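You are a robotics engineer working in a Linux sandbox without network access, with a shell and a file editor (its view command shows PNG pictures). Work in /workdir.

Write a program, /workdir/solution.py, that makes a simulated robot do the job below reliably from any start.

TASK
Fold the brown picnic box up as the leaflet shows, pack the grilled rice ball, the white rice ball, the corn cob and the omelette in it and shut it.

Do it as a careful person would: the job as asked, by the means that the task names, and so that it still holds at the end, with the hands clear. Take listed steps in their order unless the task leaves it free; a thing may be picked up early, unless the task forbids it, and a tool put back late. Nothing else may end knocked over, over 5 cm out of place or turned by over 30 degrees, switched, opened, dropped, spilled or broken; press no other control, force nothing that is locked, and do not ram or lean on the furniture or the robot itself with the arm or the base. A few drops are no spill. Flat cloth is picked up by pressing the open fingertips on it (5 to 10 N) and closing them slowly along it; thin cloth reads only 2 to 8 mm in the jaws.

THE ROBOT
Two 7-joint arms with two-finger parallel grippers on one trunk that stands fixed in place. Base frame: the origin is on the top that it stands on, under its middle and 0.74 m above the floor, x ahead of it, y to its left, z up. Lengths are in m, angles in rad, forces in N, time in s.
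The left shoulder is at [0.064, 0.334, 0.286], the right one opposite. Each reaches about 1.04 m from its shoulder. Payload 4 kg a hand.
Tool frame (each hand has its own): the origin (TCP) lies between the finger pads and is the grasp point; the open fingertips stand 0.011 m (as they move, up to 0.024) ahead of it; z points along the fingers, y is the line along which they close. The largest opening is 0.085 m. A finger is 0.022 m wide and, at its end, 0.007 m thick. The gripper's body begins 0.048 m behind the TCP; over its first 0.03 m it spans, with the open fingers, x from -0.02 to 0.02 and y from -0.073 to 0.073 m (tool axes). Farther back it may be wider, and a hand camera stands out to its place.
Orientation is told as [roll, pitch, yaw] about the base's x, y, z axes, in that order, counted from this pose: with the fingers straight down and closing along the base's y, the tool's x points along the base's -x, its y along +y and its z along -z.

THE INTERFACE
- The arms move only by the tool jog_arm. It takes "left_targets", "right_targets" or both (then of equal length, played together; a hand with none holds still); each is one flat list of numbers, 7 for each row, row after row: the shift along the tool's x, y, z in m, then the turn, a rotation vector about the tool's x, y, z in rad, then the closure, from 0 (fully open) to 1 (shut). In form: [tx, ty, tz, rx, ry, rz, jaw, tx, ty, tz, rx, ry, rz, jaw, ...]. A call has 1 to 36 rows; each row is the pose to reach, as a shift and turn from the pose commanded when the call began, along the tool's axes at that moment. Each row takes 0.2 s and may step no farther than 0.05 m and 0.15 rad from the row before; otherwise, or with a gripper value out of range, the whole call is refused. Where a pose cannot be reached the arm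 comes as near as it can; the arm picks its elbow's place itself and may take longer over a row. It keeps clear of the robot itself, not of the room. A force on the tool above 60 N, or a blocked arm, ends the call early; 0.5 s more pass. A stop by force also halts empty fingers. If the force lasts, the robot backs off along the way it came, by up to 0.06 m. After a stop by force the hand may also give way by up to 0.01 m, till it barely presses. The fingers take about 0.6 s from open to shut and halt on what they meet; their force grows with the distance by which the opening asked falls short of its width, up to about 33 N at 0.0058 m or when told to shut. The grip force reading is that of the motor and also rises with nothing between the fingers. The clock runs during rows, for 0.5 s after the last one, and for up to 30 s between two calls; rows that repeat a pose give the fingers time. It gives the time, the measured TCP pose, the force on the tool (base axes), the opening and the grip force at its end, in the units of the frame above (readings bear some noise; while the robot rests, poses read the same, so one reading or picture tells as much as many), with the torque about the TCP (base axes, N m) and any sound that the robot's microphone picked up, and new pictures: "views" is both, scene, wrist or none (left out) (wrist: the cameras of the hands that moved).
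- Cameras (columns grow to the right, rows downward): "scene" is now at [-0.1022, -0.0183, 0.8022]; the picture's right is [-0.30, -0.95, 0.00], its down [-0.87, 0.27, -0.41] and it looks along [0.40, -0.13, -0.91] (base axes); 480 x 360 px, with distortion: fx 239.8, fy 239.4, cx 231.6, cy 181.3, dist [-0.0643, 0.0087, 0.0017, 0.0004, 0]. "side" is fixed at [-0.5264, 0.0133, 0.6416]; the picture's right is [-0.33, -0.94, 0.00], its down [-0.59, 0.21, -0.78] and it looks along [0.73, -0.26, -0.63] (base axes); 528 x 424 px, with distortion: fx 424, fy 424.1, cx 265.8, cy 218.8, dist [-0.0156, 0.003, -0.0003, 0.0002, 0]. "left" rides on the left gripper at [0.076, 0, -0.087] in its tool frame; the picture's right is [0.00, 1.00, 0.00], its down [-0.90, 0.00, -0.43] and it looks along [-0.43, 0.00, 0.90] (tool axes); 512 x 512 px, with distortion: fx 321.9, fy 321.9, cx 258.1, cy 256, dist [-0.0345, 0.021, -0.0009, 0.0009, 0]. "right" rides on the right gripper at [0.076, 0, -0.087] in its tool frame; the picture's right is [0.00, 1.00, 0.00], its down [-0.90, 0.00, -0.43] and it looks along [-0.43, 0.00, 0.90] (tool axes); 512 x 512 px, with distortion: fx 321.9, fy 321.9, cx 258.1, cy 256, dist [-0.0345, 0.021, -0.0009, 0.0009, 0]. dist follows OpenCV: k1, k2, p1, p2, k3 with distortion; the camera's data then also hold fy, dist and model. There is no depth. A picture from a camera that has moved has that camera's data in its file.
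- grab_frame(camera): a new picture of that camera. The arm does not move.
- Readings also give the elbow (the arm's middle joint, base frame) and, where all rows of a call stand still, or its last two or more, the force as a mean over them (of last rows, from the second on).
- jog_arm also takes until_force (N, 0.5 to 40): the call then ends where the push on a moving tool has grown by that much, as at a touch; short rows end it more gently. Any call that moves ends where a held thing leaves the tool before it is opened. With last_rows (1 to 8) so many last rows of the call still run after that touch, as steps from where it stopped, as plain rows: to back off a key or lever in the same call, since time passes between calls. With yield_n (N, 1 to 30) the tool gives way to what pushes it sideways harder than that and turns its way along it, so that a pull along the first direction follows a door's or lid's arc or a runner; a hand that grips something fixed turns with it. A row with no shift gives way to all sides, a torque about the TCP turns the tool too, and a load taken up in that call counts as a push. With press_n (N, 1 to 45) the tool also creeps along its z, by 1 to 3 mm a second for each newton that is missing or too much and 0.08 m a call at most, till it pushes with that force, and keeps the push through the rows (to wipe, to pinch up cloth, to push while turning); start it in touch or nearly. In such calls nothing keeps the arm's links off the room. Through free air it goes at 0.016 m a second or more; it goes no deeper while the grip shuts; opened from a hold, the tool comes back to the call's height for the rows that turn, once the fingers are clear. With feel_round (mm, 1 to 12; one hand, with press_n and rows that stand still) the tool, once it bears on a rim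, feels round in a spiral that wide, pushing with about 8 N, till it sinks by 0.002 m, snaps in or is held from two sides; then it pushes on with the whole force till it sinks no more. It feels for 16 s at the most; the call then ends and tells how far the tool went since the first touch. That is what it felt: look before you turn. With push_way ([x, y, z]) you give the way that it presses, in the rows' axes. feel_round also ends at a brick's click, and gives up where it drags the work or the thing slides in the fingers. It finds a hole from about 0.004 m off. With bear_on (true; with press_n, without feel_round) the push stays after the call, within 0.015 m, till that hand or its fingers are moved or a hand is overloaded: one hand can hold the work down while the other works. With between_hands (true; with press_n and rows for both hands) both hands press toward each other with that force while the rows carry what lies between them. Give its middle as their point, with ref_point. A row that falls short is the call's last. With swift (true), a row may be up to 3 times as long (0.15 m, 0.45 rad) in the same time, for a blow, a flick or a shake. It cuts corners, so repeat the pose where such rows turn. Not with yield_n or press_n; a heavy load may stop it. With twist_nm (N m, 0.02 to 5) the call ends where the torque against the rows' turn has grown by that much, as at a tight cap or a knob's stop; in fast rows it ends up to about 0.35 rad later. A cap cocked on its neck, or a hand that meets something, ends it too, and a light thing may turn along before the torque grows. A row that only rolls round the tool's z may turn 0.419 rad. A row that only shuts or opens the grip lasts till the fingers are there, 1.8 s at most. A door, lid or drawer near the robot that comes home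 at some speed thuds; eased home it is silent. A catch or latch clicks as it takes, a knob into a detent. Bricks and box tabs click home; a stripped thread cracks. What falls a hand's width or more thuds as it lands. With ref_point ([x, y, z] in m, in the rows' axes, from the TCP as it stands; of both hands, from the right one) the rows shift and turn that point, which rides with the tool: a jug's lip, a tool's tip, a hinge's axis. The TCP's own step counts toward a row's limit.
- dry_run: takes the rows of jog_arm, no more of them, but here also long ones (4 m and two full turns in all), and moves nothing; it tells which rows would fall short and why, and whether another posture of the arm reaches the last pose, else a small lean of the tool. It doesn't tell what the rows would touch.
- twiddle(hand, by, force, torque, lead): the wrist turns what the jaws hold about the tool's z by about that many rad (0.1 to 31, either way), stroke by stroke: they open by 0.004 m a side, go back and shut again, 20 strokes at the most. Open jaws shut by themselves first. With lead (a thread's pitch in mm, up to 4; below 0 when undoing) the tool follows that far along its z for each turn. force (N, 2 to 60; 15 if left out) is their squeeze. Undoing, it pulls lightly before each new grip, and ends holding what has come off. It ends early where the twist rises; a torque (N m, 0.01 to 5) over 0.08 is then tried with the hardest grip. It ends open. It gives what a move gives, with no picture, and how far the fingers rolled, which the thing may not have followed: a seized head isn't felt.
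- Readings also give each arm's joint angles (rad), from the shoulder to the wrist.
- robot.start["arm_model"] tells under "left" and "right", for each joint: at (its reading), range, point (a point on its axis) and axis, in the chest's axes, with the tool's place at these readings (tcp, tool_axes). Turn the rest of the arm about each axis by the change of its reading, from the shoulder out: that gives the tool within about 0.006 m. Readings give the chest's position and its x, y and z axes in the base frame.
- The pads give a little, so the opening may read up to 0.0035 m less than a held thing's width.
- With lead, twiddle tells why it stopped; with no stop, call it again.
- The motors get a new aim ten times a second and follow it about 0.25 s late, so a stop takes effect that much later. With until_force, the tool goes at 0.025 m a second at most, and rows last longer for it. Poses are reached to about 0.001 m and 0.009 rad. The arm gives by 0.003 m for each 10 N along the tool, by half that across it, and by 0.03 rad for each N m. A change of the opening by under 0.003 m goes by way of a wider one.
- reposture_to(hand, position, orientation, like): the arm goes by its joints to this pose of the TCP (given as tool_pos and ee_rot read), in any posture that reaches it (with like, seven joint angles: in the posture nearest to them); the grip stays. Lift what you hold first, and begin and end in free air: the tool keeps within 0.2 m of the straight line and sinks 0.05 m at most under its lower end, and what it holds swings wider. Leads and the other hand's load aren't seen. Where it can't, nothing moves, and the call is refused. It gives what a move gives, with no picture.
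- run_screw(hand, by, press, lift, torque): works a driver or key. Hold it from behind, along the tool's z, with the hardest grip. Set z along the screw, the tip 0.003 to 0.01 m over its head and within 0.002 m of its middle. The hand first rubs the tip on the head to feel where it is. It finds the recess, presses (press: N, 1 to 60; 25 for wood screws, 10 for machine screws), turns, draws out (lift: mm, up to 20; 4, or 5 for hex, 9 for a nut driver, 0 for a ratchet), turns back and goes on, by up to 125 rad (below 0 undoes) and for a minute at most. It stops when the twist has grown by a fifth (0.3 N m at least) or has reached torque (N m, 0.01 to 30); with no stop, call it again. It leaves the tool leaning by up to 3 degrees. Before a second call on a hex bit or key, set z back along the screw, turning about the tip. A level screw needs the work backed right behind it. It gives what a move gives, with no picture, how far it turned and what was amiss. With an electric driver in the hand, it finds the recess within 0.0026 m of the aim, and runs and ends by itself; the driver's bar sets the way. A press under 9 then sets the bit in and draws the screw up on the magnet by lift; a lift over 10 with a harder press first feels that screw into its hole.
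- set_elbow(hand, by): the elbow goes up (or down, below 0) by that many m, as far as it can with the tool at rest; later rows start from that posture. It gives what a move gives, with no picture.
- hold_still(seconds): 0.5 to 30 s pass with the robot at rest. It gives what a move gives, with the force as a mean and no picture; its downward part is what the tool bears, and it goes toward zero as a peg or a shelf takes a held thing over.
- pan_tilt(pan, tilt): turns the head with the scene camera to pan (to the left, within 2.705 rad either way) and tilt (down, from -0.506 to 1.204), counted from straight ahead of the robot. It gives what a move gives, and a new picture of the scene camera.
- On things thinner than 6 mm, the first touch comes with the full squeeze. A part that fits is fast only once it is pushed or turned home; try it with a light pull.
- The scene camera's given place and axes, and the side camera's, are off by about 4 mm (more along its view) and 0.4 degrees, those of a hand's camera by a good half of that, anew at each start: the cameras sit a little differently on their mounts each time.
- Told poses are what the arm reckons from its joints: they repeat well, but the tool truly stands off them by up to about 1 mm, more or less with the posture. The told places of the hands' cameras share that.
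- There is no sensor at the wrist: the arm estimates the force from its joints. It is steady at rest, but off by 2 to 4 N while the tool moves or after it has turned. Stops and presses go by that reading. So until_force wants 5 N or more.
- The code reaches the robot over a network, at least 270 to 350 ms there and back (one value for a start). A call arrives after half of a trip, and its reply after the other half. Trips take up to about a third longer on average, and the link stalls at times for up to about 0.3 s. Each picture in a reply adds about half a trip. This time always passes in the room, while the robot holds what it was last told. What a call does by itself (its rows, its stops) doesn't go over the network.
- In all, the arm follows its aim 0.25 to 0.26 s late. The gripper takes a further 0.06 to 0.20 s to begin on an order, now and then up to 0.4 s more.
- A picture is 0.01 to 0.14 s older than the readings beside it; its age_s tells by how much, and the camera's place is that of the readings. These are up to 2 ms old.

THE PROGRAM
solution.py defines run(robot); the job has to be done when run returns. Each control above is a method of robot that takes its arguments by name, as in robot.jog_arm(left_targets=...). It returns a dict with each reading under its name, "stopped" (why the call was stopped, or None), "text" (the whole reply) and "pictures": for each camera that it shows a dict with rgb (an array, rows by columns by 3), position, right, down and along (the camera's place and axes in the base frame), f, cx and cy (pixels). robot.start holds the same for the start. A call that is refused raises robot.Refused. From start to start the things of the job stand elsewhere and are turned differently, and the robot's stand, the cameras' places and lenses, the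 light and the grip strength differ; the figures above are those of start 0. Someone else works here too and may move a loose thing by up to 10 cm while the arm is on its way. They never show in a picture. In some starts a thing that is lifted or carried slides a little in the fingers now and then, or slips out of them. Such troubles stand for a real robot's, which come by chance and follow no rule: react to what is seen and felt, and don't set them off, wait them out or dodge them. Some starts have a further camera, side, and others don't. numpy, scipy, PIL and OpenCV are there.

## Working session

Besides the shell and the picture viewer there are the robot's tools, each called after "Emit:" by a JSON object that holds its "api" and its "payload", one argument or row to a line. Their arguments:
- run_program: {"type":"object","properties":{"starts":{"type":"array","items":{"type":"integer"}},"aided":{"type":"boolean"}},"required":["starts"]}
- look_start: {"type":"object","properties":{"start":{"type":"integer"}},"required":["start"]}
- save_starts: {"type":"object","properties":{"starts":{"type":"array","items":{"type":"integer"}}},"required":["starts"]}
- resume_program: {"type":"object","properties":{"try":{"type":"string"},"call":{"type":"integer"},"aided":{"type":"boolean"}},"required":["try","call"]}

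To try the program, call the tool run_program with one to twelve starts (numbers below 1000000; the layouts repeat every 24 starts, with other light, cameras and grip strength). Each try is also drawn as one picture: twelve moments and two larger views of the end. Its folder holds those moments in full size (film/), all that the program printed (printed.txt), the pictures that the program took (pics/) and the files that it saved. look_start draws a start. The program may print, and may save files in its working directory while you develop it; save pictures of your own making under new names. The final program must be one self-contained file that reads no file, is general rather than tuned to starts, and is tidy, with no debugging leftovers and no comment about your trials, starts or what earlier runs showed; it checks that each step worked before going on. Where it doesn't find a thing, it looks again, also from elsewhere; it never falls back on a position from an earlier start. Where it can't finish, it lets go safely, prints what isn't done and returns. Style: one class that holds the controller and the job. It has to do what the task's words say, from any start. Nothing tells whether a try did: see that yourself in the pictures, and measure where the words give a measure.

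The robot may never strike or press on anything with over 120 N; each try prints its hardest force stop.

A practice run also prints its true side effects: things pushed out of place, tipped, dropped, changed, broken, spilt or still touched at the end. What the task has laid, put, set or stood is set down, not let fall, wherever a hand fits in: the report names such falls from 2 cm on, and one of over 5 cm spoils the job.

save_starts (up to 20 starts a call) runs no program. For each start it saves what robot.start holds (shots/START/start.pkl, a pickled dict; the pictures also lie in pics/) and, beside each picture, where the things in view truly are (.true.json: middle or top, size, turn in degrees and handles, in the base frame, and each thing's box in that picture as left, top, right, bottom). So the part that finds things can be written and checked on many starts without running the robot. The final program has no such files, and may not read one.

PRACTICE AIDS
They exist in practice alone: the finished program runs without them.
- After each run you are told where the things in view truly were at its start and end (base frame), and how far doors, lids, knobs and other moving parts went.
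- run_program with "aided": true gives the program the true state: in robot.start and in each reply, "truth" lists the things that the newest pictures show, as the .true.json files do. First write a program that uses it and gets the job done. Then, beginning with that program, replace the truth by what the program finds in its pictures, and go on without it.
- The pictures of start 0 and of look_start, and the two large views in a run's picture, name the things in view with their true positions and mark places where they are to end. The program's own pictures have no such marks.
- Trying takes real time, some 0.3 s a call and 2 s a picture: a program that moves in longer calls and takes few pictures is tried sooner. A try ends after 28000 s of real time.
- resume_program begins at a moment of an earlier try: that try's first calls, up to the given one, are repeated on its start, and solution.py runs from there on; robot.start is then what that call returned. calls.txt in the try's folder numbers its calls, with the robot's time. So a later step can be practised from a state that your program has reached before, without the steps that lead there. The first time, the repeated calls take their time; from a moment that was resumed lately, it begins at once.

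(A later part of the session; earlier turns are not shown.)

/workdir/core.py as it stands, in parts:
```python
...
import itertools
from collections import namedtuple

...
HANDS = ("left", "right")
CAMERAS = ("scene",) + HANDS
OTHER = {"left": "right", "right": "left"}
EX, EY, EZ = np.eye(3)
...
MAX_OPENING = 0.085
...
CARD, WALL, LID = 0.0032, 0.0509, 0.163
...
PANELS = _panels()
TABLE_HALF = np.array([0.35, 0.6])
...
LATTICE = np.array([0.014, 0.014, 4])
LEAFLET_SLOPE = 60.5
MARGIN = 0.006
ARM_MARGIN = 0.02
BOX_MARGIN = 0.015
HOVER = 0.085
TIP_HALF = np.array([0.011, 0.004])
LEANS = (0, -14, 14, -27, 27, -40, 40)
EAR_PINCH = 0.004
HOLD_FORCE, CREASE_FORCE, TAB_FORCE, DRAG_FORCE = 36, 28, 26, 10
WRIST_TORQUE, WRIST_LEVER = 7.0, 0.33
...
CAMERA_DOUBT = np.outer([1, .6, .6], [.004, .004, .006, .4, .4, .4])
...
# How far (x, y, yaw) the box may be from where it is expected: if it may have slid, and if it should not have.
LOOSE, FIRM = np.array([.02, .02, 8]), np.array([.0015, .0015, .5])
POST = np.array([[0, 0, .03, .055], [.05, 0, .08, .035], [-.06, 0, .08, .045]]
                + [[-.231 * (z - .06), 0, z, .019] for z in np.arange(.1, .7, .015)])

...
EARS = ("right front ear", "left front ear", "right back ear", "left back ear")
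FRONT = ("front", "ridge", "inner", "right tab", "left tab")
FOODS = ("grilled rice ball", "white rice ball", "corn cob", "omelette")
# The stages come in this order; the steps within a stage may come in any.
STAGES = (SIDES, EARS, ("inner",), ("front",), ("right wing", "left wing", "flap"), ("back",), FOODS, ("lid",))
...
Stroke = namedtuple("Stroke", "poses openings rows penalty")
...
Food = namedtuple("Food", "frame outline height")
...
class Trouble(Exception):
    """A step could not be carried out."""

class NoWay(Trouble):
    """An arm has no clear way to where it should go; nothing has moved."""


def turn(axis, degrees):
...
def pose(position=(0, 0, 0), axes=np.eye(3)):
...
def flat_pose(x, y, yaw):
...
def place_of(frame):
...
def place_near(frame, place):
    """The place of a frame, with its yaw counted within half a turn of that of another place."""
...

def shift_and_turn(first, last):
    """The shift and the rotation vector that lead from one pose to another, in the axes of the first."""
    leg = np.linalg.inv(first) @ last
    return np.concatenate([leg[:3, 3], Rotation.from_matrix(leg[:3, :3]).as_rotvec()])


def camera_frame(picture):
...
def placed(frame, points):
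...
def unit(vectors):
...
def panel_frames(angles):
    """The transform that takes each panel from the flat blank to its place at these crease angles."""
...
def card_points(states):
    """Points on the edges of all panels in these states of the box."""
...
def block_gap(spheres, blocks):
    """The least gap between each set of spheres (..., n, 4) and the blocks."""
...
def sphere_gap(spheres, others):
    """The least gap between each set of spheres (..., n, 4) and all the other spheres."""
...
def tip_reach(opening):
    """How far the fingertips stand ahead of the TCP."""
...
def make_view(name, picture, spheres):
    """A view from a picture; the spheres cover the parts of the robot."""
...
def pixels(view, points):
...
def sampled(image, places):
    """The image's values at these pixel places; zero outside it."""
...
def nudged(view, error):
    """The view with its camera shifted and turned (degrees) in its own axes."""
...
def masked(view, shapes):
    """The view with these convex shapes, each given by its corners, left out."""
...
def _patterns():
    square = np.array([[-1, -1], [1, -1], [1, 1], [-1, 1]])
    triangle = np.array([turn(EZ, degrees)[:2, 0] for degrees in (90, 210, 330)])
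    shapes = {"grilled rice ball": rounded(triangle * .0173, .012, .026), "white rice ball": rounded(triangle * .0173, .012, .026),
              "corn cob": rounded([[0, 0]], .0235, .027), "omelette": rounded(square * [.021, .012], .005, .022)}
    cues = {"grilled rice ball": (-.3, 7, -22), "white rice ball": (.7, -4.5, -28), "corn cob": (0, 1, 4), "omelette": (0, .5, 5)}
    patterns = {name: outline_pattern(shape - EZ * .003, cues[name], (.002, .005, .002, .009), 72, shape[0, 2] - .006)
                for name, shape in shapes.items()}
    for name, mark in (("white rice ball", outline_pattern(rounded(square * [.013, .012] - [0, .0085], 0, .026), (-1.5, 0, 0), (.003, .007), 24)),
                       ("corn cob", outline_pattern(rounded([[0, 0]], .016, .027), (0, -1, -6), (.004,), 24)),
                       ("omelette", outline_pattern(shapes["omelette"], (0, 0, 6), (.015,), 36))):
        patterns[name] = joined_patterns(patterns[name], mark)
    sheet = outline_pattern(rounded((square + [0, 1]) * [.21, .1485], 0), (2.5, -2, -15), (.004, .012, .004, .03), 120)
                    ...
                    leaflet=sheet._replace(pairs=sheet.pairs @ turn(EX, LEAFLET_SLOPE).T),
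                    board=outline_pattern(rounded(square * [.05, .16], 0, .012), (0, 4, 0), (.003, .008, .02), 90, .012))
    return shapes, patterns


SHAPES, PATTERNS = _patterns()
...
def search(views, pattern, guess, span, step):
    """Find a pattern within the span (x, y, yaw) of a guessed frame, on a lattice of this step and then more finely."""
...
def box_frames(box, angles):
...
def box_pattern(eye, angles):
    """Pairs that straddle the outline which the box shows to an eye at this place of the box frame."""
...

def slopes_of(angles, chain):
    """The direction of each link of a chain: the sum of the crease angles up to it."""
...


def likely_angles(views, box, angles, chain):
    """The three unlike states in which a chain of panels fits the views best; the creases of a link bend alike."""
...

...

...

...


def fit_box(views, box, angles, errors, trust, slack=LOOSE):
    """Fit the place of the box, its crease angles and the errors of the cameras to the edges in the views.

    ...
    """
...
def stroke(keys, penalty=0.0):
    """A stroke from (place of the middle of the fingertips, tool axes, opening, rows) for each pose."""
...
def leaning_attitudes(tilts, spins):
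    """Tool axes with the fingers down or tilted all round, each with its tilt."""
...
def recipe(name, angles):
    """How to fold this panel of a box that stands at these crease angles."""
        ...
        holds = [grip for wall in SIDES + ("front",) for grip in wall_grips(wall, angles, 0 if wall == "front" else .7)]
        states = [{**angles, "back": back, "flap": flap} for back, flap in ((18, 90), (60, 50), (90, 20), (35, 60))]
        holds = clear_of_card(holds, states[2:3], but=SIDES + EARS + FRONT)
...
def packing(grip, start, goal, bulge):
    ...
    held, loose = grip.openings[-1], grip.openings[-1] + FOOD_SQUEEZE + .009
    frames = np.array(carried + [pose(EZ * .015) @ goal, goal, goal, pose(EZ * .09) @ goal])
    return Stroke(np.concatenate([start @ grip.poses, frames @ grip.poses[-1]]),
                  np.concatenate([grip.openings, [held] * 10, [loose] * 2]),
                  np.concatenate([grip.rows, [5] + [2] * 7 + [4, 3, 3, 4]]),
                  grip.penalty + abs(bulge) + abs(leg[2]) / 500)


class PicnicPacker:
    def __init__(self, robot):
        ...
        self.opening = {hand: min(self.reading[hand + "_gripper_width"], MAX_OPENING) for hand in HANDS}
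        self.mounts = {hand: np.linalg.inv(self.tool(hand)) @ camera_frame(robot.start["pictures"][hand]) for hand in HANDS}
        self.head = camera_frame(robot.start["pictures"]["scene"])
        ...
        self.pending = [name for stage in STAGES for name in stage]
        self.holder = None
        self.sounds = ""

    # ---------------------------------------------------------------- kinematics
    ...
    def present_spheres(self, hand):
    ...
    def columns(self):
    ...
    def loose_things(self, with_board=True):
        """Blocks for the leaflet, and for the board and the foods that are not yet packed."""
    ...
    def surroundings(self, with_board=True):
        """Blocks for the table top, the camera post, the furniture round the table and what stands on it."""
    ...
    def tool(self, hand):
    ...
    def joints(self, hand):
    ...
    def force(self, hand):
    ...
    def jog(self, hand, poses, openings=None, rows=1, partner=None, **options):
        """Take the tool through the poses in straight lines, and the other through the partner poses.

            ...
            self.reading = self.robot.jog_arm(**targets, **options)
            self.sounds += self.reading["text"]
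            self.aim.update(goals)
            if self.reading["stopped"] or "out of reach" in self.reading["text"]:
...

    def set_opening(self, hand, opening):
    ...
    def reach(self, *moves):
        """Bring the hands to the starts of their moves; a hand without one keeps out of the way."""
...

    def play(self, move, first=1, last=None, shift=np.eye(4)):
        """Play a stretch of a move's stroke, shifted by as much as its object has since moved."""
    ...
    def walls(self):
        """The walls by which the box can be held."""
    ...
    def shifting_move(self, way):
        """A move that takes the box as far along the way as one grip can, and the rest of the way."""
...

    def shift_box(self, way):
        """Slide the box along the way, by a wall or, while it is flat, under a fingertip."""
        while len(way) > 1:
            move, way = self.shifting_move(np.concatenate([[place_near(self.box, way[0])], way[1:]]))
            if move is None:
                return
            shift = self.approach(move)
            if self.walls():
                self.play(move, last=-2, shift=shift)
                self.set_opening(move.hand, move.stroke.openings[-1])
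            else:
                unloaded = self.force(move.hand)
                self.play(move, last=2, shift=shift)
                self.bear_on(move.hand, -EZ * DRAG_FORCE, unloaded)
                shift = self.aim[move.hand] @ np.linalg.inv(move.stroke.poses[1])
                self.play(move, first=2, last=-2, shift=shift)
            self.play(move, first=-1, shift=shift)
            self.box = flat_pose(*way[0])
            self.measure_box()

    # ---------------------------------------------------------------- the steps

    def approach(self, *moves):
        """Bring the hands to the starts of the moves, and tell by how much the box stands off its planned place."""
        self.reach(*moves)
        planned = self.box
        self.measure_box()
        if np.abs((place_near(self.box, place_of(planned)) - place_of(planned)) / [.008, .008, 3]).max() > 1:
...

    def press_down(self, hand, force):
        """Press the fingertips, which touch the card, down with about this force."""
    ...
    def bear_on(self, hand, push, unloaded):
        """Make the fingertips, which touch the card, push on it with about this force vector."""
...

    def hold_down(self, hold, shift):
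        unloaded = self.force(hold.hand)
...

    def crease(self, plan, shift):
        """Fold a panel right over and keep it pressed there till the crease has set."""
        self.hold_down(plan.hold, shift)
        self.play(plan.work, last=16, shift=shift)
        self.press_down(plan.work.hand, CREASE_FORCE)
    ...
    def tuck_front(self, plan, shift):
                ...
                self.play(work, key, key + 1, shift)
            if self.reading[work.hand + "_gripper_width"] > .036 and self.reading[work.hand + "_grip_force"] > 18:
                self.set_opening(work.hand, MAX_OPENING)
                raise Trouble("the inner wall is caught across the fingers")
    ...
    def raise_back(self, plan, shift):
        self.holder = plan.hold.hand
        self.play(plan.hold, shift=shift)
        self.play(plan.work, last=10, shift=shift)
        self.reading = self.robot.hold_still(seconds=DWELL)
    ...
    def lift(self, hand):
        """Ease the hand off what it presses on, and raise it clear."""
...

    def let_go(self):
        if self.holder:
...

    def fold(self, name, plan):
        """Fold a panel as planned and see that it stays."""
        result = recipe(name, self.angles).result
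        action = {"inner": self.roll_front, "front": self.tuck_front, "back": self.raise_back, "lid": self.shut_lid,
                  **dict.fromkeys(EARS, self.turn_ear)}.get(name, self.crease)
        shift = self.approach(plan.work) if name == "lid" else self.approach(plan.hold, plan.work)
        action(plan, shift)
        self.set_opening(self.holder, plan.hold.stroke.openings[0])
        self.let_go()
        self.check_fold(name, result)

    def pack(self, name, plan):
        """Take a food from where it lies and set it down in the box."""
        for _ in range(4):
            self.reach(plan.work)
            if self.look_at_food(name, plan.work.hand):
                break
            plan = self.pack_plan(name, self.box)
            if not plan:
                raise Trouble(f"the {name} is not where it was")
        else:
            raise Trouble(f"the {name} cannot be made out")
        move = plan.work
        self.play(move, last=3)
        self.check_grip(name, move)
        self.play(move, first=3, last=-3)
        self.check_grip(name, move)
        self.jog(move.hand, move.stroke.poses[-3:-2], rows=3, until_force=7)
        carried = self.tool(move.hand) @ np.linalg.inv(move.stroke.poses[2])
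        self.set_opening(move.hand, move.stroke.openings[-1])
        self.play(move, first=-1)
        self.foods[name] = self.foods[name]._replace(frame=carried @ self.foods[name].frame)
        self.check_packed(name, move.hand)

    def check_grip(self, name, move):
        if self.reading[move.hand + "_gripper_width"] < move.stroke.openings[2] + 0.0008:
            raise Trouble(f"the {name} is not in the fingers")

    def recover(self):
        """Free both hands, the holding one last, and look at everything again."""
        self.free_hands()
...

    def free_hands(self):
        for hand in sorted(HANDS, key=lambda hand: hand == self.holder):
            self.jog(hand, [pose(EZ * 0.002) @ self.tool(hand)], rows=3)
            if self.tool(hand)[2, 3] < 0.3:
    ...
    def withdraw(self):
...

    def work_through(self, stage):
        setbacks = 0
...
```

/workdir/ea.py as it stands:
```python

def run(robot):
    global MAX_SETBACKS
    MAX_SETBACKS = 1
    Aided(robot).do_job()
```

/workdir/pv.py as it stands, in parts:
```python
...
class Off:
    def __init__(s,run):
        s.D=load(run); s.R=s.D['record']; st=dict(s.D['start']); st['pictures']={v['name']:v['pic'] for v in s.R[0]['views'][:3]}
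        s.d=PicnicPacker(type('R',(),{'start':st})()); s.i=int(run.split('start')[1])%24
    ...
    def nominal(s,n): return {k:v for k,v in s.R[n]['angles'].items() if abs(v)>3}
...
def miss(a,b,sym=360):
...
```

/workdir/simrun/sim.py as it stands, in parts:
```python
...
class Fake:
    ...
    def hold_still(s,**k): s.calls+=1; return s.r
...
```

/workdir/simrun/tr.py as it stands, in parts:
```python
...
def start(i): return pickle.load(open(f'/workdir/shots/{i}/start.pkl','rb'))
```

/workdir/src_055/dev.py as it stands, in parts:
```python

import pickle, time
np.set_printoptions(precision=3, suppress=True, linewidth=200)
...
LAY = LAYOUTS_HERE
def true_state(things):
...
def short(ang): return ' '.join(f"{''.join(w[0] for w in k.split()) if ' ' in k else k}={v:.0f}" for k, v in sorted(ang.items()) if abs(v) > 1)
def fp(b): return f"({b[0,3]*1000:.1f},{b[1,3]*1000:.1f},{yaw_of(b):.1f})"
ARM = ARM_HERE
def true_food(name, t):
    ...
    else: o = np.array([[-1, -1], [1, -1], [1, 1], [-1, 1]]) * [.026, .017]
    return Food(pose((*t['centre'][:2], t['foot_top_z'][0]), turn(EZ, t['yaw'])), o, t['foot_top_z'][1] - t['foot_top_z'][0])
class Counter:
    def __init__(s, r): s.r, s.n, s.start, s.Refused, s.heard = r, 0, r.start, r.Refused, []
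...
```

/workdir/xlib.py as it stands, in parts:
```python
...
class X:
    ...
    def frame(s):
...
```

```bash
cd /workdir && export OMP_NUM_THREADS=1 OPENBLAS_NUM_THREADS=1 && cp -r src src_ctx6a && cat > src/d_look.py <<'E'
    # ---------------------------------------------------------------- looking

    def view(self, reading, name):
        robot = np.concatenate([self.present_spheres(hand) for hand in HANDS] + [self.columns(), POST])
        return make_view(name, reading["pictures"][name], robot)

    def corrected(self, views):
        return [nudged(view, self.errors[CAMERAS.index(view.name)]) for view in views]

    def past_leaflet(self, views):
        return [masked(view, [placed(self.leaflet, LEAFLET_CORNERS)]) for view in views]

    def past_box(self, views):
        shapes = [placed(frame, panel.outline) for frame, panel in zip(box_frames(self.box, self.angles), PANELS.values())]
        return [masked(view, shapes) for view in views]

    def camera(self, name):
        return self.head if name == "scene" else self.tool(name) @ self.mounts[name]

    def turn_head(self, pan, tilt):
        self.reading = self.robot.pan_tilt(pan=float(np.clip(pan, -2.7, 2.7)), tilt=float(min(tilt, 1.2)))
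        self.head = camera_frame(self.reading["pictures"]["scene"])
        return self.view(self.reading, "scene")

    def look(self, points, cameras=CAMERAS):
        """Views from those of the cameras that have some of the points before them; the head is turned to them."""
        views = []
        for name in cameras:
            local = placed(np.linalg.inv(self.camera(name)), points)
            in_field = (np.abs(local[:, :2]).max(1) < 0.78 * local[:, 2]) & (local[:, 2] < 0.6)
            if name == "scene" and unit(local.mean(0))[2] < 0.94:
                x, y, z = points.mean(0) - self.head[:3, 3]
                views.append(self.turn_head(np.arctan2(y, x), np.arctan2(-z, np.hypot(x, y))))
            elif name == "scene" or in_field.mean() > 0.05:
                views.append(self.view(self.robot.grab_frame(camera=name), name))
        return views

    def look_closely(self, target, distance, hands=HANDS):
        """Bring a hand's camera over the target, to a place from which it was not seen lately, and give its view."""
        moves = []
        for hand in hands:
            strokes, mount = [], self.mounts[hand]
            for axes, _ in leaning_attitudes((0, 18, 35), range(0, 360, 30)):
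                along = axes @ mount[:3, 2]
                eye = target - along * distance
                sight = np.insert(np.linspace(eye, target, 12)[:-3], 3, 0, axis=1)
                free = min(sphere_gap(sight, self.columns()), block_gap(sight, self.surroundings(False)))
                if -along[2] > 0.8 and all(np.linalg.norm(eye - seen) > 0.3 * distance for seen in self.eyes[-3:]):
                    strokes.append(Stroke(pose(eye - axes @ mount[:3, 3], axes)[None], np.array([MAX_OPENING]), [1],
                                          3 * (1 + along[2]) + 20 * max(0.07 - free, 0)))
            moves += self.moves(strokes, np.eye(4), [hand])[:40:10]
        for move in sorted(moves, key=lambda move: move.cost):
            with contextlib.suppress(NoWay):
                self.reach(move)
                self.eyes.append(self.camera(move.hand)[:3, 3])
                return self.look(target[None], [move.hand])
        return []

    def blind_spot(self, views):
        """A spot of the table, most likely amid a large part that none of the views shows."""
        cells = placed(self.table, np.stack(np.meshgrid(*np.linspace(-TABLE_HALF, TABLE_HALF, 40).T, 0), -1)[:, :, 0])
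        seen = sum(sampled(view.shades, pixels(view, cells))[..., 3] for view in self.past_leaflet(views)) > 0
        free = block_gap(np.insert(cells, 3, 0, axis=-1)[:, :, None], self.loose_things(False)) > 0.02
        odds = ndimage.gaussian_filter(free * (1.0 - seen), 3, mode="constant").ravel() ** 4 + 1e-12
        return self.random.choice(cells.reshape(-1, 3), p=odds / odds.sum())

    # ---------------------------------------------------------------- finding things

    def survey(self):
        """Look all round, then closely, and find the table and everything on it."""
        if self.table is not None:
            self.withdraw()
        aside = self.random.uniform(-.3, .3)
        views = [self.turn_head(pan + aside, 1.15) for pan in (-2.25, -.75, .75, 2.25)]
        self.find_table(self.corrected(views))
        views += self.find_box(views)
        self.leaflet = search(self.corrected(views), PATTERNS["leaflet"], self.leaflet, (.02, .02, 4), (.005, .005, 1)).frame
        views += self.find_board(views)
        for name in FOODS:
            if name in self.pending:
                views += self.find_food(name, views)

    def find_table(self, views):
        """Find the table and the leaflet, which faces away from the counter."""
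        table = search(views, PATTERNS["table"], np.eye(4), (.64, .64, 90), (.04, .04, 5))
        leaflet = search(views, PATTERNS["leaflet"], table.frame, (*TABLE_HALF, 180), (.025, .025, 9))
        if table.match < 0.4 or leaflet.match < 0.33:
            raise Trouble("the table and the leaflet cannot be made out")
        self.table = table.frame @ flat_pose(0, 0, 180 * (table.frame[:, 0] @ leaflet.frame[:, 1] < 0))
        self.leaflet = leaflet.frame

    def find_box(self, views):
        """Find the box anywhere on the table and measure it with the hands' cameras; returns the new views."""
        found = search(self.past_leaflet(self.corrected(views)), box_pattern(EZ, self.angles), self.table,
                       (*TABLE_HALF, 180), (.025, .025, 7.5))
        middle = EY * card_points([self.angles])[:, 1][[np.argmin(card_points([self.angles])[:, 1]), np.argmax(card_points([self.angles])[:, 1])]].mean()
        guesses = [found.frame, found.frame @ pose(2 * middle, turn(EZ, 180))] + [self.box] * (self.box is not None)
        if self.box is None:
            self.box = found.frame
        close = [view for hand in HANDS for view in self.look_closely(placed(found.frame, middle), 0.42, [hand])]
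        self.measure_box(LOOSE, close + views, guesses)
        return close

    def find_board(self, views):
        """Find the serving board, looking into blind spots if need be; returns the new views."""
        new, target = [], None
        for _ in range(8):
            seen = self.past_box(self.past_leaflet(self.corrected(views + new)))
            found = search(seen, PATTERNS["board"], self.table, (*TABLE_HALF, 90), (.02, .02, 10))
            likely = found.match > 0.5 and found.share > 0.4
            if likely and target is not None and np.linalg.norm(target - found.frame[:3, 3]) < 0.08:
                self.board = found.frame
                return new
            target = found.frame[:3, 3] if likely else self.blind_spot(views + new)
            new += self.look_closely(target, 0.36)
        raise Trouble("the serving board cannot be found")

    def spot_food(self, name, views, guess, span):
        """The best find of a food within the span (x, y) of a guessed frame, standing on the board or lower."""
        for span in (span, (.016, .016)):
            found = search(self.corrected(views), PATTERNS[name], guess, (*span, FOOD_TURNS[name]), (.008, .008, 20))
            on_board = np.all(np.abs(place_of(np.linalg.inv(self.board) @ found.frame)[:2]) < BOARD[:2])
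            in_box = np.all(np.abs(place_of(np.linalg.inv(self.box) @ found.frame)[:2]) < 0.085)
            guess = pose(EZ * (BOARD[2] if on_board else CARD * in_box)) @ flat_pose(*place_of(found.frame))
        return found

    def note_food(self, name, views, guess, span):
        """Note where a food is if the views show it well, and tell whether they do; one inside the box is packed."""
        found = self.spot_food(name, views, guess, span) if views else None
        if not found or found.match < FOOD_MATCH or found.share < 0.6:
            return False
        food = self.foods[name] = Food(found.frame, SHAPES[name][:, :2], SHAPES[name][0, 2])
        in_box = np.linalg.inv(self.box) @ food.frame
        if "back" not in self.pending and np.all(np.abs(placed(in_box, SHAPES[name])[:, :2] - [0, .002]) < ROOM_HALF):
            self.packed[name] = self.foods.pop(name)._replace(frame=in_box)
            self.pending.remove(name)
        return True

    def find_food(self, name, views):
        """Find a food anywhere on the table with a hand's camera; returns the new views."""
        close, far = ([view for view in views if (view.name == "scene") == kind] for kind in (False, True))
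        new, guess = [], pose(EZ * BOARD[2]) @ self.table
        for attempt in range(10):
            if self.note_food(name, close + new, pose(EZ * BOARD[2]) @ self.board, BOARD[:2]) or self.note_food(name, new[-1:] or close, guess, TABLE_HALF):
                return new
            places = [self.board, self.box] if attempt else [self.spot_food(name, far, guess, TABLE_HALF).frame]
            new += self.look_closely(places[attempt - 1][:3, 3] if attempt < 3 else self.blind_spot(close + new), 0.36)
        raise Trouble(f"the {name} cannot be found")

    # ---------------------------------------------------------------- measuring the box

    def fitted_box(self, views, angles, slack, guesses):
        """The best fit of the box at a guessed place, or at one near by that its outline in a view suggests."""
        fits = [fit_box(views, guess, angles, self.errors, self.trust, slack) for guess in guesses]
        for guess, view in itertools.product(guesses, self.corrected(views[:3])):
            pattern = box_pattern(placed(np.linalg.inv(guess), view.frame[:3, 3]), angles)
            found = search([view], pattern, guess, (.11, .11, 28), (.012, .012, 4))
            if found.match > 0.4 and all(apart(found.frame, fit.box, (.003, .003, 1.5)) for fit in fits):
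                fits.append(fit_box(views, found.frame, angles, self.errors, self.trust, LOOSE))
        return max(fits, key=lambda fit: fit.score + (fit is fits[0]) * (25 if slack is FIRM else 5))

    def fitted_creases(self, views, fit, chain):
        """The best fit with this chain of creases in any state, and by how much it beats unlike states."""
        seen = [nudged(view, fit.errors[CAMERAS.index(view.name)]) for view in views]
        fits = [fit._replace(score=fit.score + 6)] + [fit_box(views, fit.box, angles, self.errors, self.trust, LOOSE)
                                                      for angles in likely_angles(seen, fit.box, fit.angles, chain)]
        best = max(fits, key=lambda fit: fit.score)
        return best, best.score - max((fit.score for fit in fits if np.abs(
            slopes_of(fit.angles, chain) - slopes_of(best.angles, chain)).max() > 15), default=0)

    def measure_box(self, slack, views=None, guesses=None):
        """Measure the place of the box, and the creases of a fold just tried; if they stand right, it is done."""
        name = self.tried
        angles, chains = (recipe(name, self.angles).result, crease_chains(name)) if name else (self.angles, [])
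        points = placed(self.box, card_points([angles]))
        views = self.past_leaflet(views or self.look(points))
        for attempt in range(4):
            fit, leads = self.fitted_box(views, angles, slack, guesses or [self.box]), []
            for chain in chains:
                fit, lead = self.fitted_creases(views, fit, chain)
                leads.append(lead)
            settled = not name or (leads[0] > 5 or attempt > 1) and (stands_right(name, fit.angles) or attempt)
            if settled and fit.match > 0.5 and np.all(fit.doubt < BOX_DOUBT * (1 + attempt)):
                break
            if self.holder or attempt == 3:
                raise Trouble("the box cannot be made out")
            panel = PANELS[name or "floor"]
            target = placed(fit.box @ panel_frames(angles)[name or "floor"], panel.outline.mean(0))
            views = self.past_leaflet(self.look_closely(target, 0.33)) + views
        self.box, self.tried = fit.box, None
        self.angles = {**angles, **{crease: fit.angles[crease] for chain in chains for crease in sum(chain, ())}}
        if slack is LOOSE and fit.match > 0.6:
            self.errors, self.trust = fit.errors, fit.trust
        if name and stands_right(name, self.angles):
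            self.pending.remove(name)
        elif name == "front" and not stands_right("inner", self.angles):
            self.pending.insert(0, "inner")

E
python3 - <<'E'
def edit(p,*pairs):
    s=open(p).read()
    for a,b in pairs:
        assert s.count(a)==1,(p,a,s.count(a)); s=s.replace(a,b)
    open(p,'w').write(s)
open('ed.py','w').write('''def edit(p,*pairs):
    p='/workdir/'+p; s=open(p).read()
    for a,b in pairs:
        assert s.count(a)==1,(p,a,s.count(a)); s=s.replace(a,b)
    open(p,'w').write(s)
def between(p,a,b,new):
    p='/workdir/'+p; s=open(p).read(); i=s.index(a); j=s.index(b,i) if b else len(s); open(p,'w').write(s[:i]+new+s[j:])
''')
from ed import *
edit('src/d_look.py',('''        middle = EY * card_points([self.angles])[:, 1][[np.argmin(card_points([self.angles])[:, 1]), np.argmax(card_points([self.angles])[:, 1])]].mean()
''','''        middle = EY * np.percentile(card_points([self.angles])[:, 1], (0, 100)).mean()
'''))
edit('src/a_head.py',
('LEAFLET_SLOPE = 60.5\n','''LEAFLET_SLOPE = 60.5
LEAFLET_CORNERS = np.array([[x, y, z] for x in (-.216, .216) for y, z in ((-.006, 0), (.146, .268), (.2, 0))])
BOARD = np.array([.05, .16, .012])
ROOM_HALF = np.array([.077, .075])
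FOOD_MATCH = 0.72
'''),
('''LOOSE, FIRM = np.array([.02, .02, 8]), np.array([.0015, .0015, .5])
''','''LOOSE, FIRM = np.array([.02, .02, 8]), np.array([.0015, .0015, .5])
BOX_DOUBT = np.array([.0035, .0035, 1.3])
'''),
('''# The stages come in''','''# How far each food may be turned either way before it looks the same again.
FOOD_TURNS = dict(zip(FOODS, (60, 180, 0, 90)))
# Between which slopes the panels have to rest after each kind of fold.
RESTS = {"side": [(70, 102)], "ear": [(76, 135)], "inner": [(32, 100), (122, 285)], "front": [(82, 98), (255, 285)],
         "wing": [(88, 135)], "flap": [(85, 135)], "back": [(15, 100), (20, 110)], "lid": [(80, 98), (176, 190)]}
# The stages come in'''),
('''class NoWay(Trouble):''','''class Amiss(Trouble):
    """Things are not as a step needs them, but it is known how they are."""


class NoWay(Trouble):'''),
('''def shift_and_turn(''','''def apart(frame, other, limits):
    """Whether two frames differ by more than the limits (x, y, yaw)."""
    return np.any(np.abs(place_of(np.linalg.inv(frame) @ other)) > limits)


def shift_and_turn('''),
('from collections import namedtuple','from collections import Counter, namedtuple'))
edit('src/b_sight.py',('def slopes_of(','''def crease_chains(name):
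    """The chains of creases that a fold bends; the first is the one that it is about."""
    if name in FRONT:
        return [(("front",), ("ridge", "inner"))]
    if name in ("back", "lid"):
        return [(("back",), ("lid",)), (("flap",),)]
    return [((other,),) for other, panel in PANELS.items() if name in (other, panel.parent)]


def slopes_of('''),
('def likely_angles(','''def stands_right(name, angles):
    slopes = slopes_of(angles, crease_chains(name)[0])
    return all(low < slope < high for slope, (low, high) in zip(slopes, RESTS[name.split()[-1]]))


def likely_angles('''),
('trust, slack=LOOSE)','trust, slack)'),
('square * [.05, .16], 0, .012), (0, 4, 0), (.003, .008, .02), 90, .012)','square * BOARD[:2], 0, BOARD[2]), (0, 4, 0), (.003, .008, .02), 90, BOARD[2])'))
edit('src/b_strokes.py',('{**angles, "back": back, "flap": flap}','{**angles, "back": back, "lid": 0, "flap": flap}'))
edit('src/c_ctrl.py',
('''        self.holder = None
        self.sounds = ""
''','''        self.holder = self.tried = None
        self.errors, self.trust = 0 * CAMERA_DOUBT, np.diag(CAMERA_DOUBT.ravel() ** -2)
'''),
('''            self.sounds += self.reading["text"]
''',''),
('''    def play(self, move''','''    def descend(self, hand, goal):
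        """Lower the hand gently to a pose on the way to which it should touch nothing."""
        stopped = self.jog(hand, [goal], rows=3, until_force=TOUCH_FORCE)
        if stopped:
            raise Trouble(f"the {hand} hand met something ({stopped})")

    def play(self, move'''))
edit('src/a_head.py',('HOLD_FORCE, CREASE_FORCE, TAB_FORCE, DRAG_FORCE = 36, 28, 26, 10','HOLD_FORCE, CREASE_FORCE, TAB_FORCE, DRAG_FORCE, TOUCH_FORCE = 36, 28, 26, 10, 8'))
between('src/e_job.py','    def shift_box(','    def press_down(','''    def shift_box(self, way):
        """Slide the box along the way, by a wall or, while it is flat, under a fingertip."""
        while len(way) > 1 and not apart(self.box, flat_pose(*way[0]), (.04, .04, 5)):
            move, way = self.shifting_move(np.concatenate([[place_near(self.box, way[0])], way[1:]]))
            if move is None:
                return
            planned = self.box
            self.reach(move)
            self.take_hold(move, DRAG_FORCE)
            pressed = self.aim[move.hand] @ np.linalg.inv(move.stroke.poses[1])
            self.play(move, first=2 + bool(self.walls()), last=-2, shift=pressed)
            self.set_opening(move.hand, move.stroke.openings[-1])
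            self.play(move, first=-1)
            self.box, self.holder = flat_pose(*way[0]) @ np.linalg.inv(planned) @ self.box, None
            self.measure_box(FIRM if self.walls() else LOOSE)

    # ---------------------------------------------------------------- the steps

    def box_shift(self):
        """Measure by how much the box stands off the place for which the moves were planned."""
        planned = self.box
        self.measure_box(FIRM)
        if apart(planned, self.box, (.008, .008, 3)):
            raise Amiss("the box is not where it was")
        return self.box @ np.linalg.inv(planned)

''')
between('src/e_job.py','    def hold_down(','    def crease(','''    def take_hold(self, hold, force):
        """Pinch a wall of the box or press on its card with this force; returns the box's shift from its planned place."""
        hand, contact = hold.hand, hold.stroke.poses[1]
        self.holder = hand
        if hold.stroke.openings[0]:
            self.descend(hand, contact)
            self.set_opening(hand, 0)
        else:
            unloaded = self.force(hand)
            self.descend(hand, pose(EZ * 0.004) @ contact)
            self.jog(hand, [contact], rows=2)
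            lever = WRIST_LEVER * np.linalg.norm(contact[:2, 2])
            self.bear_on(hand, -EZ * min(force, WRIST_TORQUE / (lever + 1e-3)), unloaded)
        return self.box_shift()

''')
s=open('src/e_job.py').read().replace("        self.hold_down(plan.hold, shift)\n",""); open('src/e_job.py','w').write(s)
edit('src/e_job.py',('''        self.holder = plan.hold.hand
        self.play(plan.hold, shift=shift)
        self.play(plan.work, last=10''','''        self.play(plan.work, last=10'''),
('''            if self.reading[work.hand + "_gripper_width"] > .036 and self.reading[work.hand + "_grip_force"] > 18:
''','''            width = self.reading[work.hand + "_gripper_width"]
            if width > .036 and self.reading[work.hand + "_grip_force"] > 18 or width > .015 > work.stroke.openings[key]:
'''))
between('src/e_job.py','    def let_go(','    def free_hands(','''    def fold(self, name, plan):
        """Fold a panel as planned and see that it stays."""
        action = {"inner": self.roll_front, "front": self.tuck_front, "back": self.raise_back, "lid": self.shut_lid,
                  **dict.fromkeys(EARS, self.turn_ear)}.get(name, self.crease)
        if name == "lid":
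            self.reach(plan.work)
            shift = self.box_shift()
        else:
            self.reach(plan.hold, plan.work)
            shift = self.take_hold(plan.hold, HOLD_FORCE)
        self.tried = name
        action(plan, shift)
        self.set_opening(self.holder, plan.hold.stroke.openings[0])
        self.lift(self.holder)
        self.holder = None
        self.measure_box(LOOSE)
        if name in self.pending:
            raise Amiss(f"the {name} has not stayed folded")

    def pack(self, name, plan):
        """Take a food from where it lies and set it down in the box."""
        move, planned = plan.work, self.foods[name].frame
        hand, (poses, openings, rows, _) = move.hand, move.stroke
        self.reach(move)
        for height in (0.035, 0):
            if not self.note_food(name, self.look(planned[None, :3, 3], [hand]), planned, (.11, .11)):
                raise Trouble(f"the {name} is not to be seen where it was")
            if apart(planned, self.foods[name].frame, (.006, .006, 12)):
                raise Amiss(f"the {name} is not where it was")
            shift = self.foods[name].frame @ np.linalg.inv(planned)
            self.descend(hand, pose(EZ * height) @ shift @ poses[1])
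        self.play(move, first=2, last=3, shift=shift)
        self.check_grip(name, move)
        try:
            self.play(move, first=3, last=4, shift=shift)
            self.play(move, first=4, last=-3)
            self.check_grip(name, move)
            self.descend(hand, pose(EZ * 0.014) @ poses[-3])
        except Trouble:
            self.put_back(move)
            raise
        self.jog(hand, poses[-3:-2], rows=3, until_force=TOUCH_FORCE)
        self.set_opening(hand, openings[-1])
        self.play(move, first=-1)
        self.measure_box(FIRM)
        goal = poses[-3] @ np.linalg.inv(poses[1]) @ planned
        if not self.note_food(name, self.look(goal[None, :3, 3], [hand]), goal, (.03, .03)) or name in self.pending:
            raise Trouble(f"the {name} is not to be seen in the box")

    def gripping(self, move):
        return self.reading[move.hand + "_gripper_width"] > move.stroke.openings[2] + 0.0008

    def check_grip(self, name, move):
        if not self.gripping(move):
            raise Trouble(f"the {name} is not in the fingers")

    def put_back(self, move):
        """Carry a food that is still in the fingers back along its way and set it down where it was taken."""
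        self.reading = self.robot.hold_still(seconds=1)
        if self.gripping(move):
            way = move.stroke.poses[3:-3]
            nearest = np.linalg.norm(way[:, :2, 3] - self.tool(move.hand)[:2, 3], axis=1).argmin()
            self.jog(move.hand, way[nearest::-1], rows=3)
            self.jog(move.hand, move.stroke.poses[1:2], rows=3, until_force=TOUCH_FORCE)

''')
edit('src/e_job.py',('''    def free_hands(self):
''','''    def free_hands(self):
        """Let go with both hands and raise them, the holding one last."""
'''))
between('src/e_job.py','    def work_through(',None,'''    def stage(self):
        return next(stage for stage in STAGES if self.pending[0] in stage)

    def do_step(self):
        name, plan = self.choose([name for name in self.stage() if name in self.pending])
        (self.pack if name in FOODS else self.fold)(name, plan)

    def do_job(self):
        setbacks, sure = Counter(), False
        while self.pending:
            stage = self.stage()
            try:
                (self.do_step if sure else self.survey)()
                sure = True
            except (Trouble, self.robot.Refused) as trouble:
                self.free_hands()
                setbacks[stage] += 1
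                sure = isinstance(trouble, Amiss)
                if setbacks[stage] > MAX_SETBACKS + len(stage):
                    print(f"Stopped: {trouble}. Not done: {', '.join(self.pending)}.")
                    break
                print(f"Trying again: {trouble}.")
        self.withdraw()


def run(robot):
    PicnicPacker(robot).do_job()
''')
edit('src/b_strokes.py',('carried + [pose(EZ * .015) @ goal, goal, goal,','carried + [goal, goal,'),('[held] * 10','[held] * 9'),('[4, 3, 3, 4]','[4, 3, 4]'))
between('src/dev.py','class Counter:',None,'''class Tap:
    def __init__(s, r): s.r, s.n, s.start, s.Refused, s.heard = r, 0, r.start, r.Refused, []
    def __getattr__(s, k):
        f = getattr(s.r, k)
        def g(**a):
            s.n += 1; out = f(**a)
            s.heard += [f"{s.n}:{out['text'][out['text'].index('heard'):][:40].splitlines()[0]}"] if 'heard' in out['text'] else []
            s.heard += [f"{s.n}:STOP {out['stopped'].split(':')[-1][:40]}"] if out.get('stopped') else []
            return out
        return g
def abbr(n): return ''.join(w[0] for w in n.split()) if ' ' in n else n[:5]
def off(a, b, sym=360):
    e = place_of(np.linalg.inv(b) @ a); return f"({e[0]*1000:.0f},{e[1]*1000:.0f},{(e[2] + sym / 2) % sym - sym / 2:.1f})"
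class Dev(PicnicPacker):
    def __init__(self, robot):
        if 'arm_model' not in robot.start: robot.start['arm_model'] = ARM
        for c in CAMERAS:
            if c not in robot.start.setdefault('pictures', {}): robot.start['pictures'].update(robot.grab_frame(camera=c)['pictures'])
        super().__init__(robot)
    def layout(self, i):
        L = LAY[i % 24]
        self.table, self.leaflet, self.board, self.box = (flat_pose(*L[k]) for k in ('table', 'leaflet', 'board', 'box'))
    def describe(self, m):
        R = self.box[:3, :3].T @ m.stroke.poses[1][:3, :3]; p = placed(np.linalg.inv(self.box) @ m.stroke.poses[1], [0, 0, .024]) * 1000
        return f"{m.hand[0]}({p[0]:.0f},{p[1]:.0f})z({R[0,2]:.1f},{R[1,2]:.1f})x({R[0,0]:.1f},{R[1,0]:.1f})"
STATE = 'table leaflet board box angles foods packed pending tried errors trust'.split()
class Logged(Dev):
    """the real program, with a log (log.txt) that compares its beliefs with the truth when that is given"""
    stepwise = {}; step = None
    def __init__(self, robot):
        super().__init__(Tap(robot)); self.things = []; self.record = []; self.batch = []; self.t0 = time.time(); self.lines = []; self.states = {}
    def log(self, text):
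        self.lines.append(' '.join([f"#{self.robot.n}", text] + self.robot.heard)); self.robot.heard.clear()
    def view(self, reply, name):
        self.things += reply.get('truth', []); pic = dict(reply['pictures'][name]); pic['rgb'] = cv2.imencode('.png', pic['rgb'])[1]
        self.batch.append(dict(name=name, pic=pic, joints={h: self.joints(h) for h in HANDS}, opening=dict(self.opening), call=self.robot.n))
        return super().view(reply, name)
    def state(self): return copy.deepcopy({k: getattr(self, k) for k in STATE})
    def digest(self, what, before):
        box, ang, T = true_state(self.things)
        if self.batch: self.record.append(dict(what=what, views=self.batch, T=T, box=box, ang=ang, angles={**self.angles, **ang}, before=before, after=self.state(), step=self.step))
        self.things, self.batch = [], []; self.T = {**getattr(self, 'T', {}), **T}
        return box, ang
    def fitted_box(self, views, *a):
        f = super().fitted_box(views, *a); self.fits.append(f"{''.join(v.name[0] for v in views)} m{f.match:.2f} s{f.score:.0f} d{f.doubt[:2].max() * 1000:.1f}"); return f
    def fitted_creases(self, views, fit, chain):
        f, lead = super().fitted_creases(views, fit, chain); self.fits[-1] += f" [{','.join('%.0f' % x for x in slopes_of(f.angles, chain))} m{f.match:.2f} l{lead:.0f}]"; return f, lead
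    def measure_box(self, slack, *a):
        before, self.fits = self.state(), []
        try: super().measure_box(slack, *a)
        finally:
            box, ang = self.digest('check' if before['tried'] else 'measure', before); n = before['tried']
            self.log(f"  r{len(self.record) - 1} {'FIRM' if slack is FIRM else 'loose'} {' / '.join(self.fits)} moved{off(self.box, before['box'])}" + (f" err{off(self.box, box)} " if box is not None else ' ')
                     + short({k: v for k, v in ang.items() if abs(v - self.angles.get(k, 0)) > 7 or n and k in sum(crease_chains(n)[0], ())}))
    def note_food(self, name, views, *a):
        before = self.state(); self.spotted = None; ok = super().note_food(name, views, *a); self.digest('food', before); f = self.spotted
        if f: self.log(f"  r{len(self.record) - 1} {abbr(name)} {'ok' if ok else 'NO'} m{f.match:.2f} sh{f.share:.2f} z{f.frame[2, 3] * 1000:.0f}" + (f" err{off(f.frame, true_food(name, self.T[name]).frame, 2 * FOOD_TURNS[name] or 1e-3)} tilt {self.T[name].get('tilt')}" if name in self.T else '')
                       + (f" in{fp(self.packed[name].frame)}" if name in self.packed else ''))
        return ok
    def spot_food(self, *a): self.spotted = super().spot_food(*a); return self.spotted
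    def survey(self):
        self.log('SURVEY'); super().survey(); T = self.T
        self.log(f"  table{fp(self.table)} leaflet{fp(self.leaflet)} board{fp(self.board)} " + (f"errs {off(self.leaflet, flat_pose(*T['leaflet']['centre'][:2], T['leaflet']['yaw']) @ pose((0, -.0965, 0)))}" if 'leaflet' in T else '')
                 + (f" {off(self.board, flat_pose(*T['pale serving board']['centre'][:2], T['pale serving board']['yaw']), 180)}" if 'pale serving board' in T else ''))
    def check_grip(self, name, move):
        self.log(f"  w{self.reading[move.hand + '_gripper_width'] * 1000:.1f}/{move.stroke.openings[2] * 1000:.1f} g{self.reading[move.hand + '_grip_force']:.0f}"); super().check_grip(name, move)
    def choose(self, names):
        self.states[self.robot.n] = self.state(); self.step = None; n, p = super().choose(names); self.step = n; self.states[self.robot.n] = self.state()
        self.log(f"{abbr(n).upper()} {p.cost:.1f} {self.describe(p.work)} {self.describe(p.hold) if p.hold else ''} at{fp(self.box)} t{time.time() - self.t0:.0f}"); return n, p
    def shift_box(self, way):
        self.log(f"SHIFT {len(way)} to {fp(flat_pose(*way[-1]))} t{time.time() - self.t0:.0f}"); super().shift_box(way)
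    def free_hands(self): self.log(f"TROUBLE {sys.exc_info()[1]}"); super().free_hands()
    def play(self, move, first=1, last=None, shift=np.eye(4)):
        n = len(move.stroke.poses)
        if self.step not in self.stepwise or n < 5: return super().play(move, first, last, shift)
        for k in range(n)[first:last]:
            super().play(move, k, k + 1, shift)
            if k < self.stepwise[self.step]: continue
            h = move.hand; box, ang, _ = true_state(sum((self.robot.grab_frame(camera=c)['truth'] for c in CAMERAS), [])); box = self.box if box is None else box
            T = np.linalg.inv(box) @ self.tool(h); w = self.reading[h + '_gripper_width']; last_ang = getattr(self, 'last_ang', {})
            print(' ', k, ((T[:3, 3] + T[:3, 2] * tip_reach(min(w, .085))) * 1000).round(0), 'F', *((box[:3, :3].T @ self.force(x)).round(0) for x in (h, OTHER[h])), 'w%.1f g%.0f' % (w * 1000, self.reading[h + '_grip_force']),
                  fp(np.linalg.inv(self.box) @ box), short({a: v for a, v in ang.items() if abs(v - last_ang.get(a, 0)) > 1.5})); self.last_ang = {**last_ang, **ang}
    def restore(self, text):
        self.__dict__.update(pickle.loads(base64.b64decode(text))); self.T = {}
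        def once(): del self.survey
        self.survey = once
    def do_job(self):
        try: super().do_job(); self.log(f'END real {time.time() - self.t0:.0f}'); print(self.lines[-1])
        finally:
            open('log.txt', 'w').write('\\n'.join(self.lines) + '\\n'); pickle.dump(self.states, open('states.pkl', 'wb'))
            pickle.dump(dict(record=self.record, start={k: v for k, v in self.robot.start.items() if k != 'pictures'}, mounts=self.mounts), open('looks.pkl', 'wb'))
''')
edit('src/dev.py',('import pickle, time','import pickle, time, copy, sys, base64'),
("turn(EZ, t['yaw'])), o,","turn(EZ, t['yaw'])) @ pose((0, -.0045 * ('rice' in name), 0)), o,"))
open('ea.py','w').write('''

def run(robot):
    global MAX_SETBACKS
    MAX_SETBACKS = 1
    Logged(robot).do_job()
''')
edit('pv.py',("st['pictures']={v['name']:v['pic'] for v in s.R[0]['views'][:3]}","st['pictures']={c:s.R[0]['views'][0]['pic'] for c in CAMERAS}"))
E
./mk ea.py; python3 -m pyflakes core.py 2>&1 | head; cat > t14.py <<'E'
from pv import *
rng=np.random.default_rng(1); np.set_printoptions(precision=0)
for run in sys.argv[2:]:
    o=Off(run); d=o.d; d.leaflet=flat_pose(*LAY[o.i]['leaflet']); res=[]; t=time.time()
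    for n,r in enumerate(o.R):
        if r['box'] is None or r['what'] in('survey','food','board'): continue
        vs=o.views(n); k=float(sys.argv[1]); g=r['box']@flat_pose(*(rng.uniform(-1,1,3)*[k,k,k*250])); sl=LOOSE if r['what']=='check' or n<3 else FIRM
        f=d.fitted_box(vs,o.nominal(n),sl,[g]); e=miss(f.box,r['box']); res.append(np.abs(e/[3.5,3.5,1.2]).max()<1)
        if not res[-1] or f.match<.55: print(' ',n,r['what'],r['step'],''.join(v.name[0] for v in vs),miss(g,r['box']),'->',e,'m %.2f s %.0f'%(f.match,f.score),f.doubt*[1000,1000,1])
        if sl is LOOSE: f=fit_box(vs,r['box'],o.nominal(n),d.errors,d.trust,LOOSE); d.errors,d.trust=f.errors,f.trust
    print(run,sum(res),len(res),round((time.time()-t)/len(res),1))
E
python3 t14.py .07 055_start2 055_start9;  python3 t14.py .015 055_start2 055_start9; python3 t14.py .001 055_start2 055_start9
```

```text
python3.13: No module named pyflakes
  10 check left side slr [65. 32.  1.] -> [ 1. -0. -0.] m 0.53 s 135 [2. 2. 1.]
  23 measure left front ear sr [-32. -69.   5.] -> [  3. -14.  -1.] m 0.42 s 20 [3. 3. 1.]
  24 check left front ear slr [31. 47. -8.] -> [  3. -14.  -2.] m 0.32 s 1 [4. 4. 2.]
  41 measure None sr [ 28. -52.  -4.] -> [-0.  8. -0.] m 0.75 s 77 [3. 3. 1.]
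055_start2 45 48 1.1
  4 measure None sl [ 65. -14.  -7.] -> [-1.  4. -0.] m 0.79 s 114 [2. 3. 1.]
055_start9 40 41 1.1
  4 measure None sl [10. -3.  0.] -> [ 9. -3.  0.] m 0.41 s -9 [1. 1. 0.]
  10 check left side slr [14.  7.  0.] -> [ 1.  0. -0.] m 0.53 s 132 [2. 2. 1.]
  41 measure None sr [  6. -11.  -1.] -> [-0.  8. -0.] m 0.75 s 79 [3. 3. 1.]
  42 measure None sr [-2.  5. -0.] -> [-2.  4. -0.] m 0.64 s 53 [1. 1. 0.]
055_start2 45 48 1.1
  4 measure None sl [14. -3. -2.] -> [-1.  4. -0.] m 0.79 s 114 [2. 3. 1.]
055_start9 40 41 1.3
  10 check left side slr [1. 0. 0.] -> [ 1. -0. -0.] m 0.53 s 133 [2. 2. 1.]
055_start2 48 48 1.0
055_start9 41 41 1.0
```

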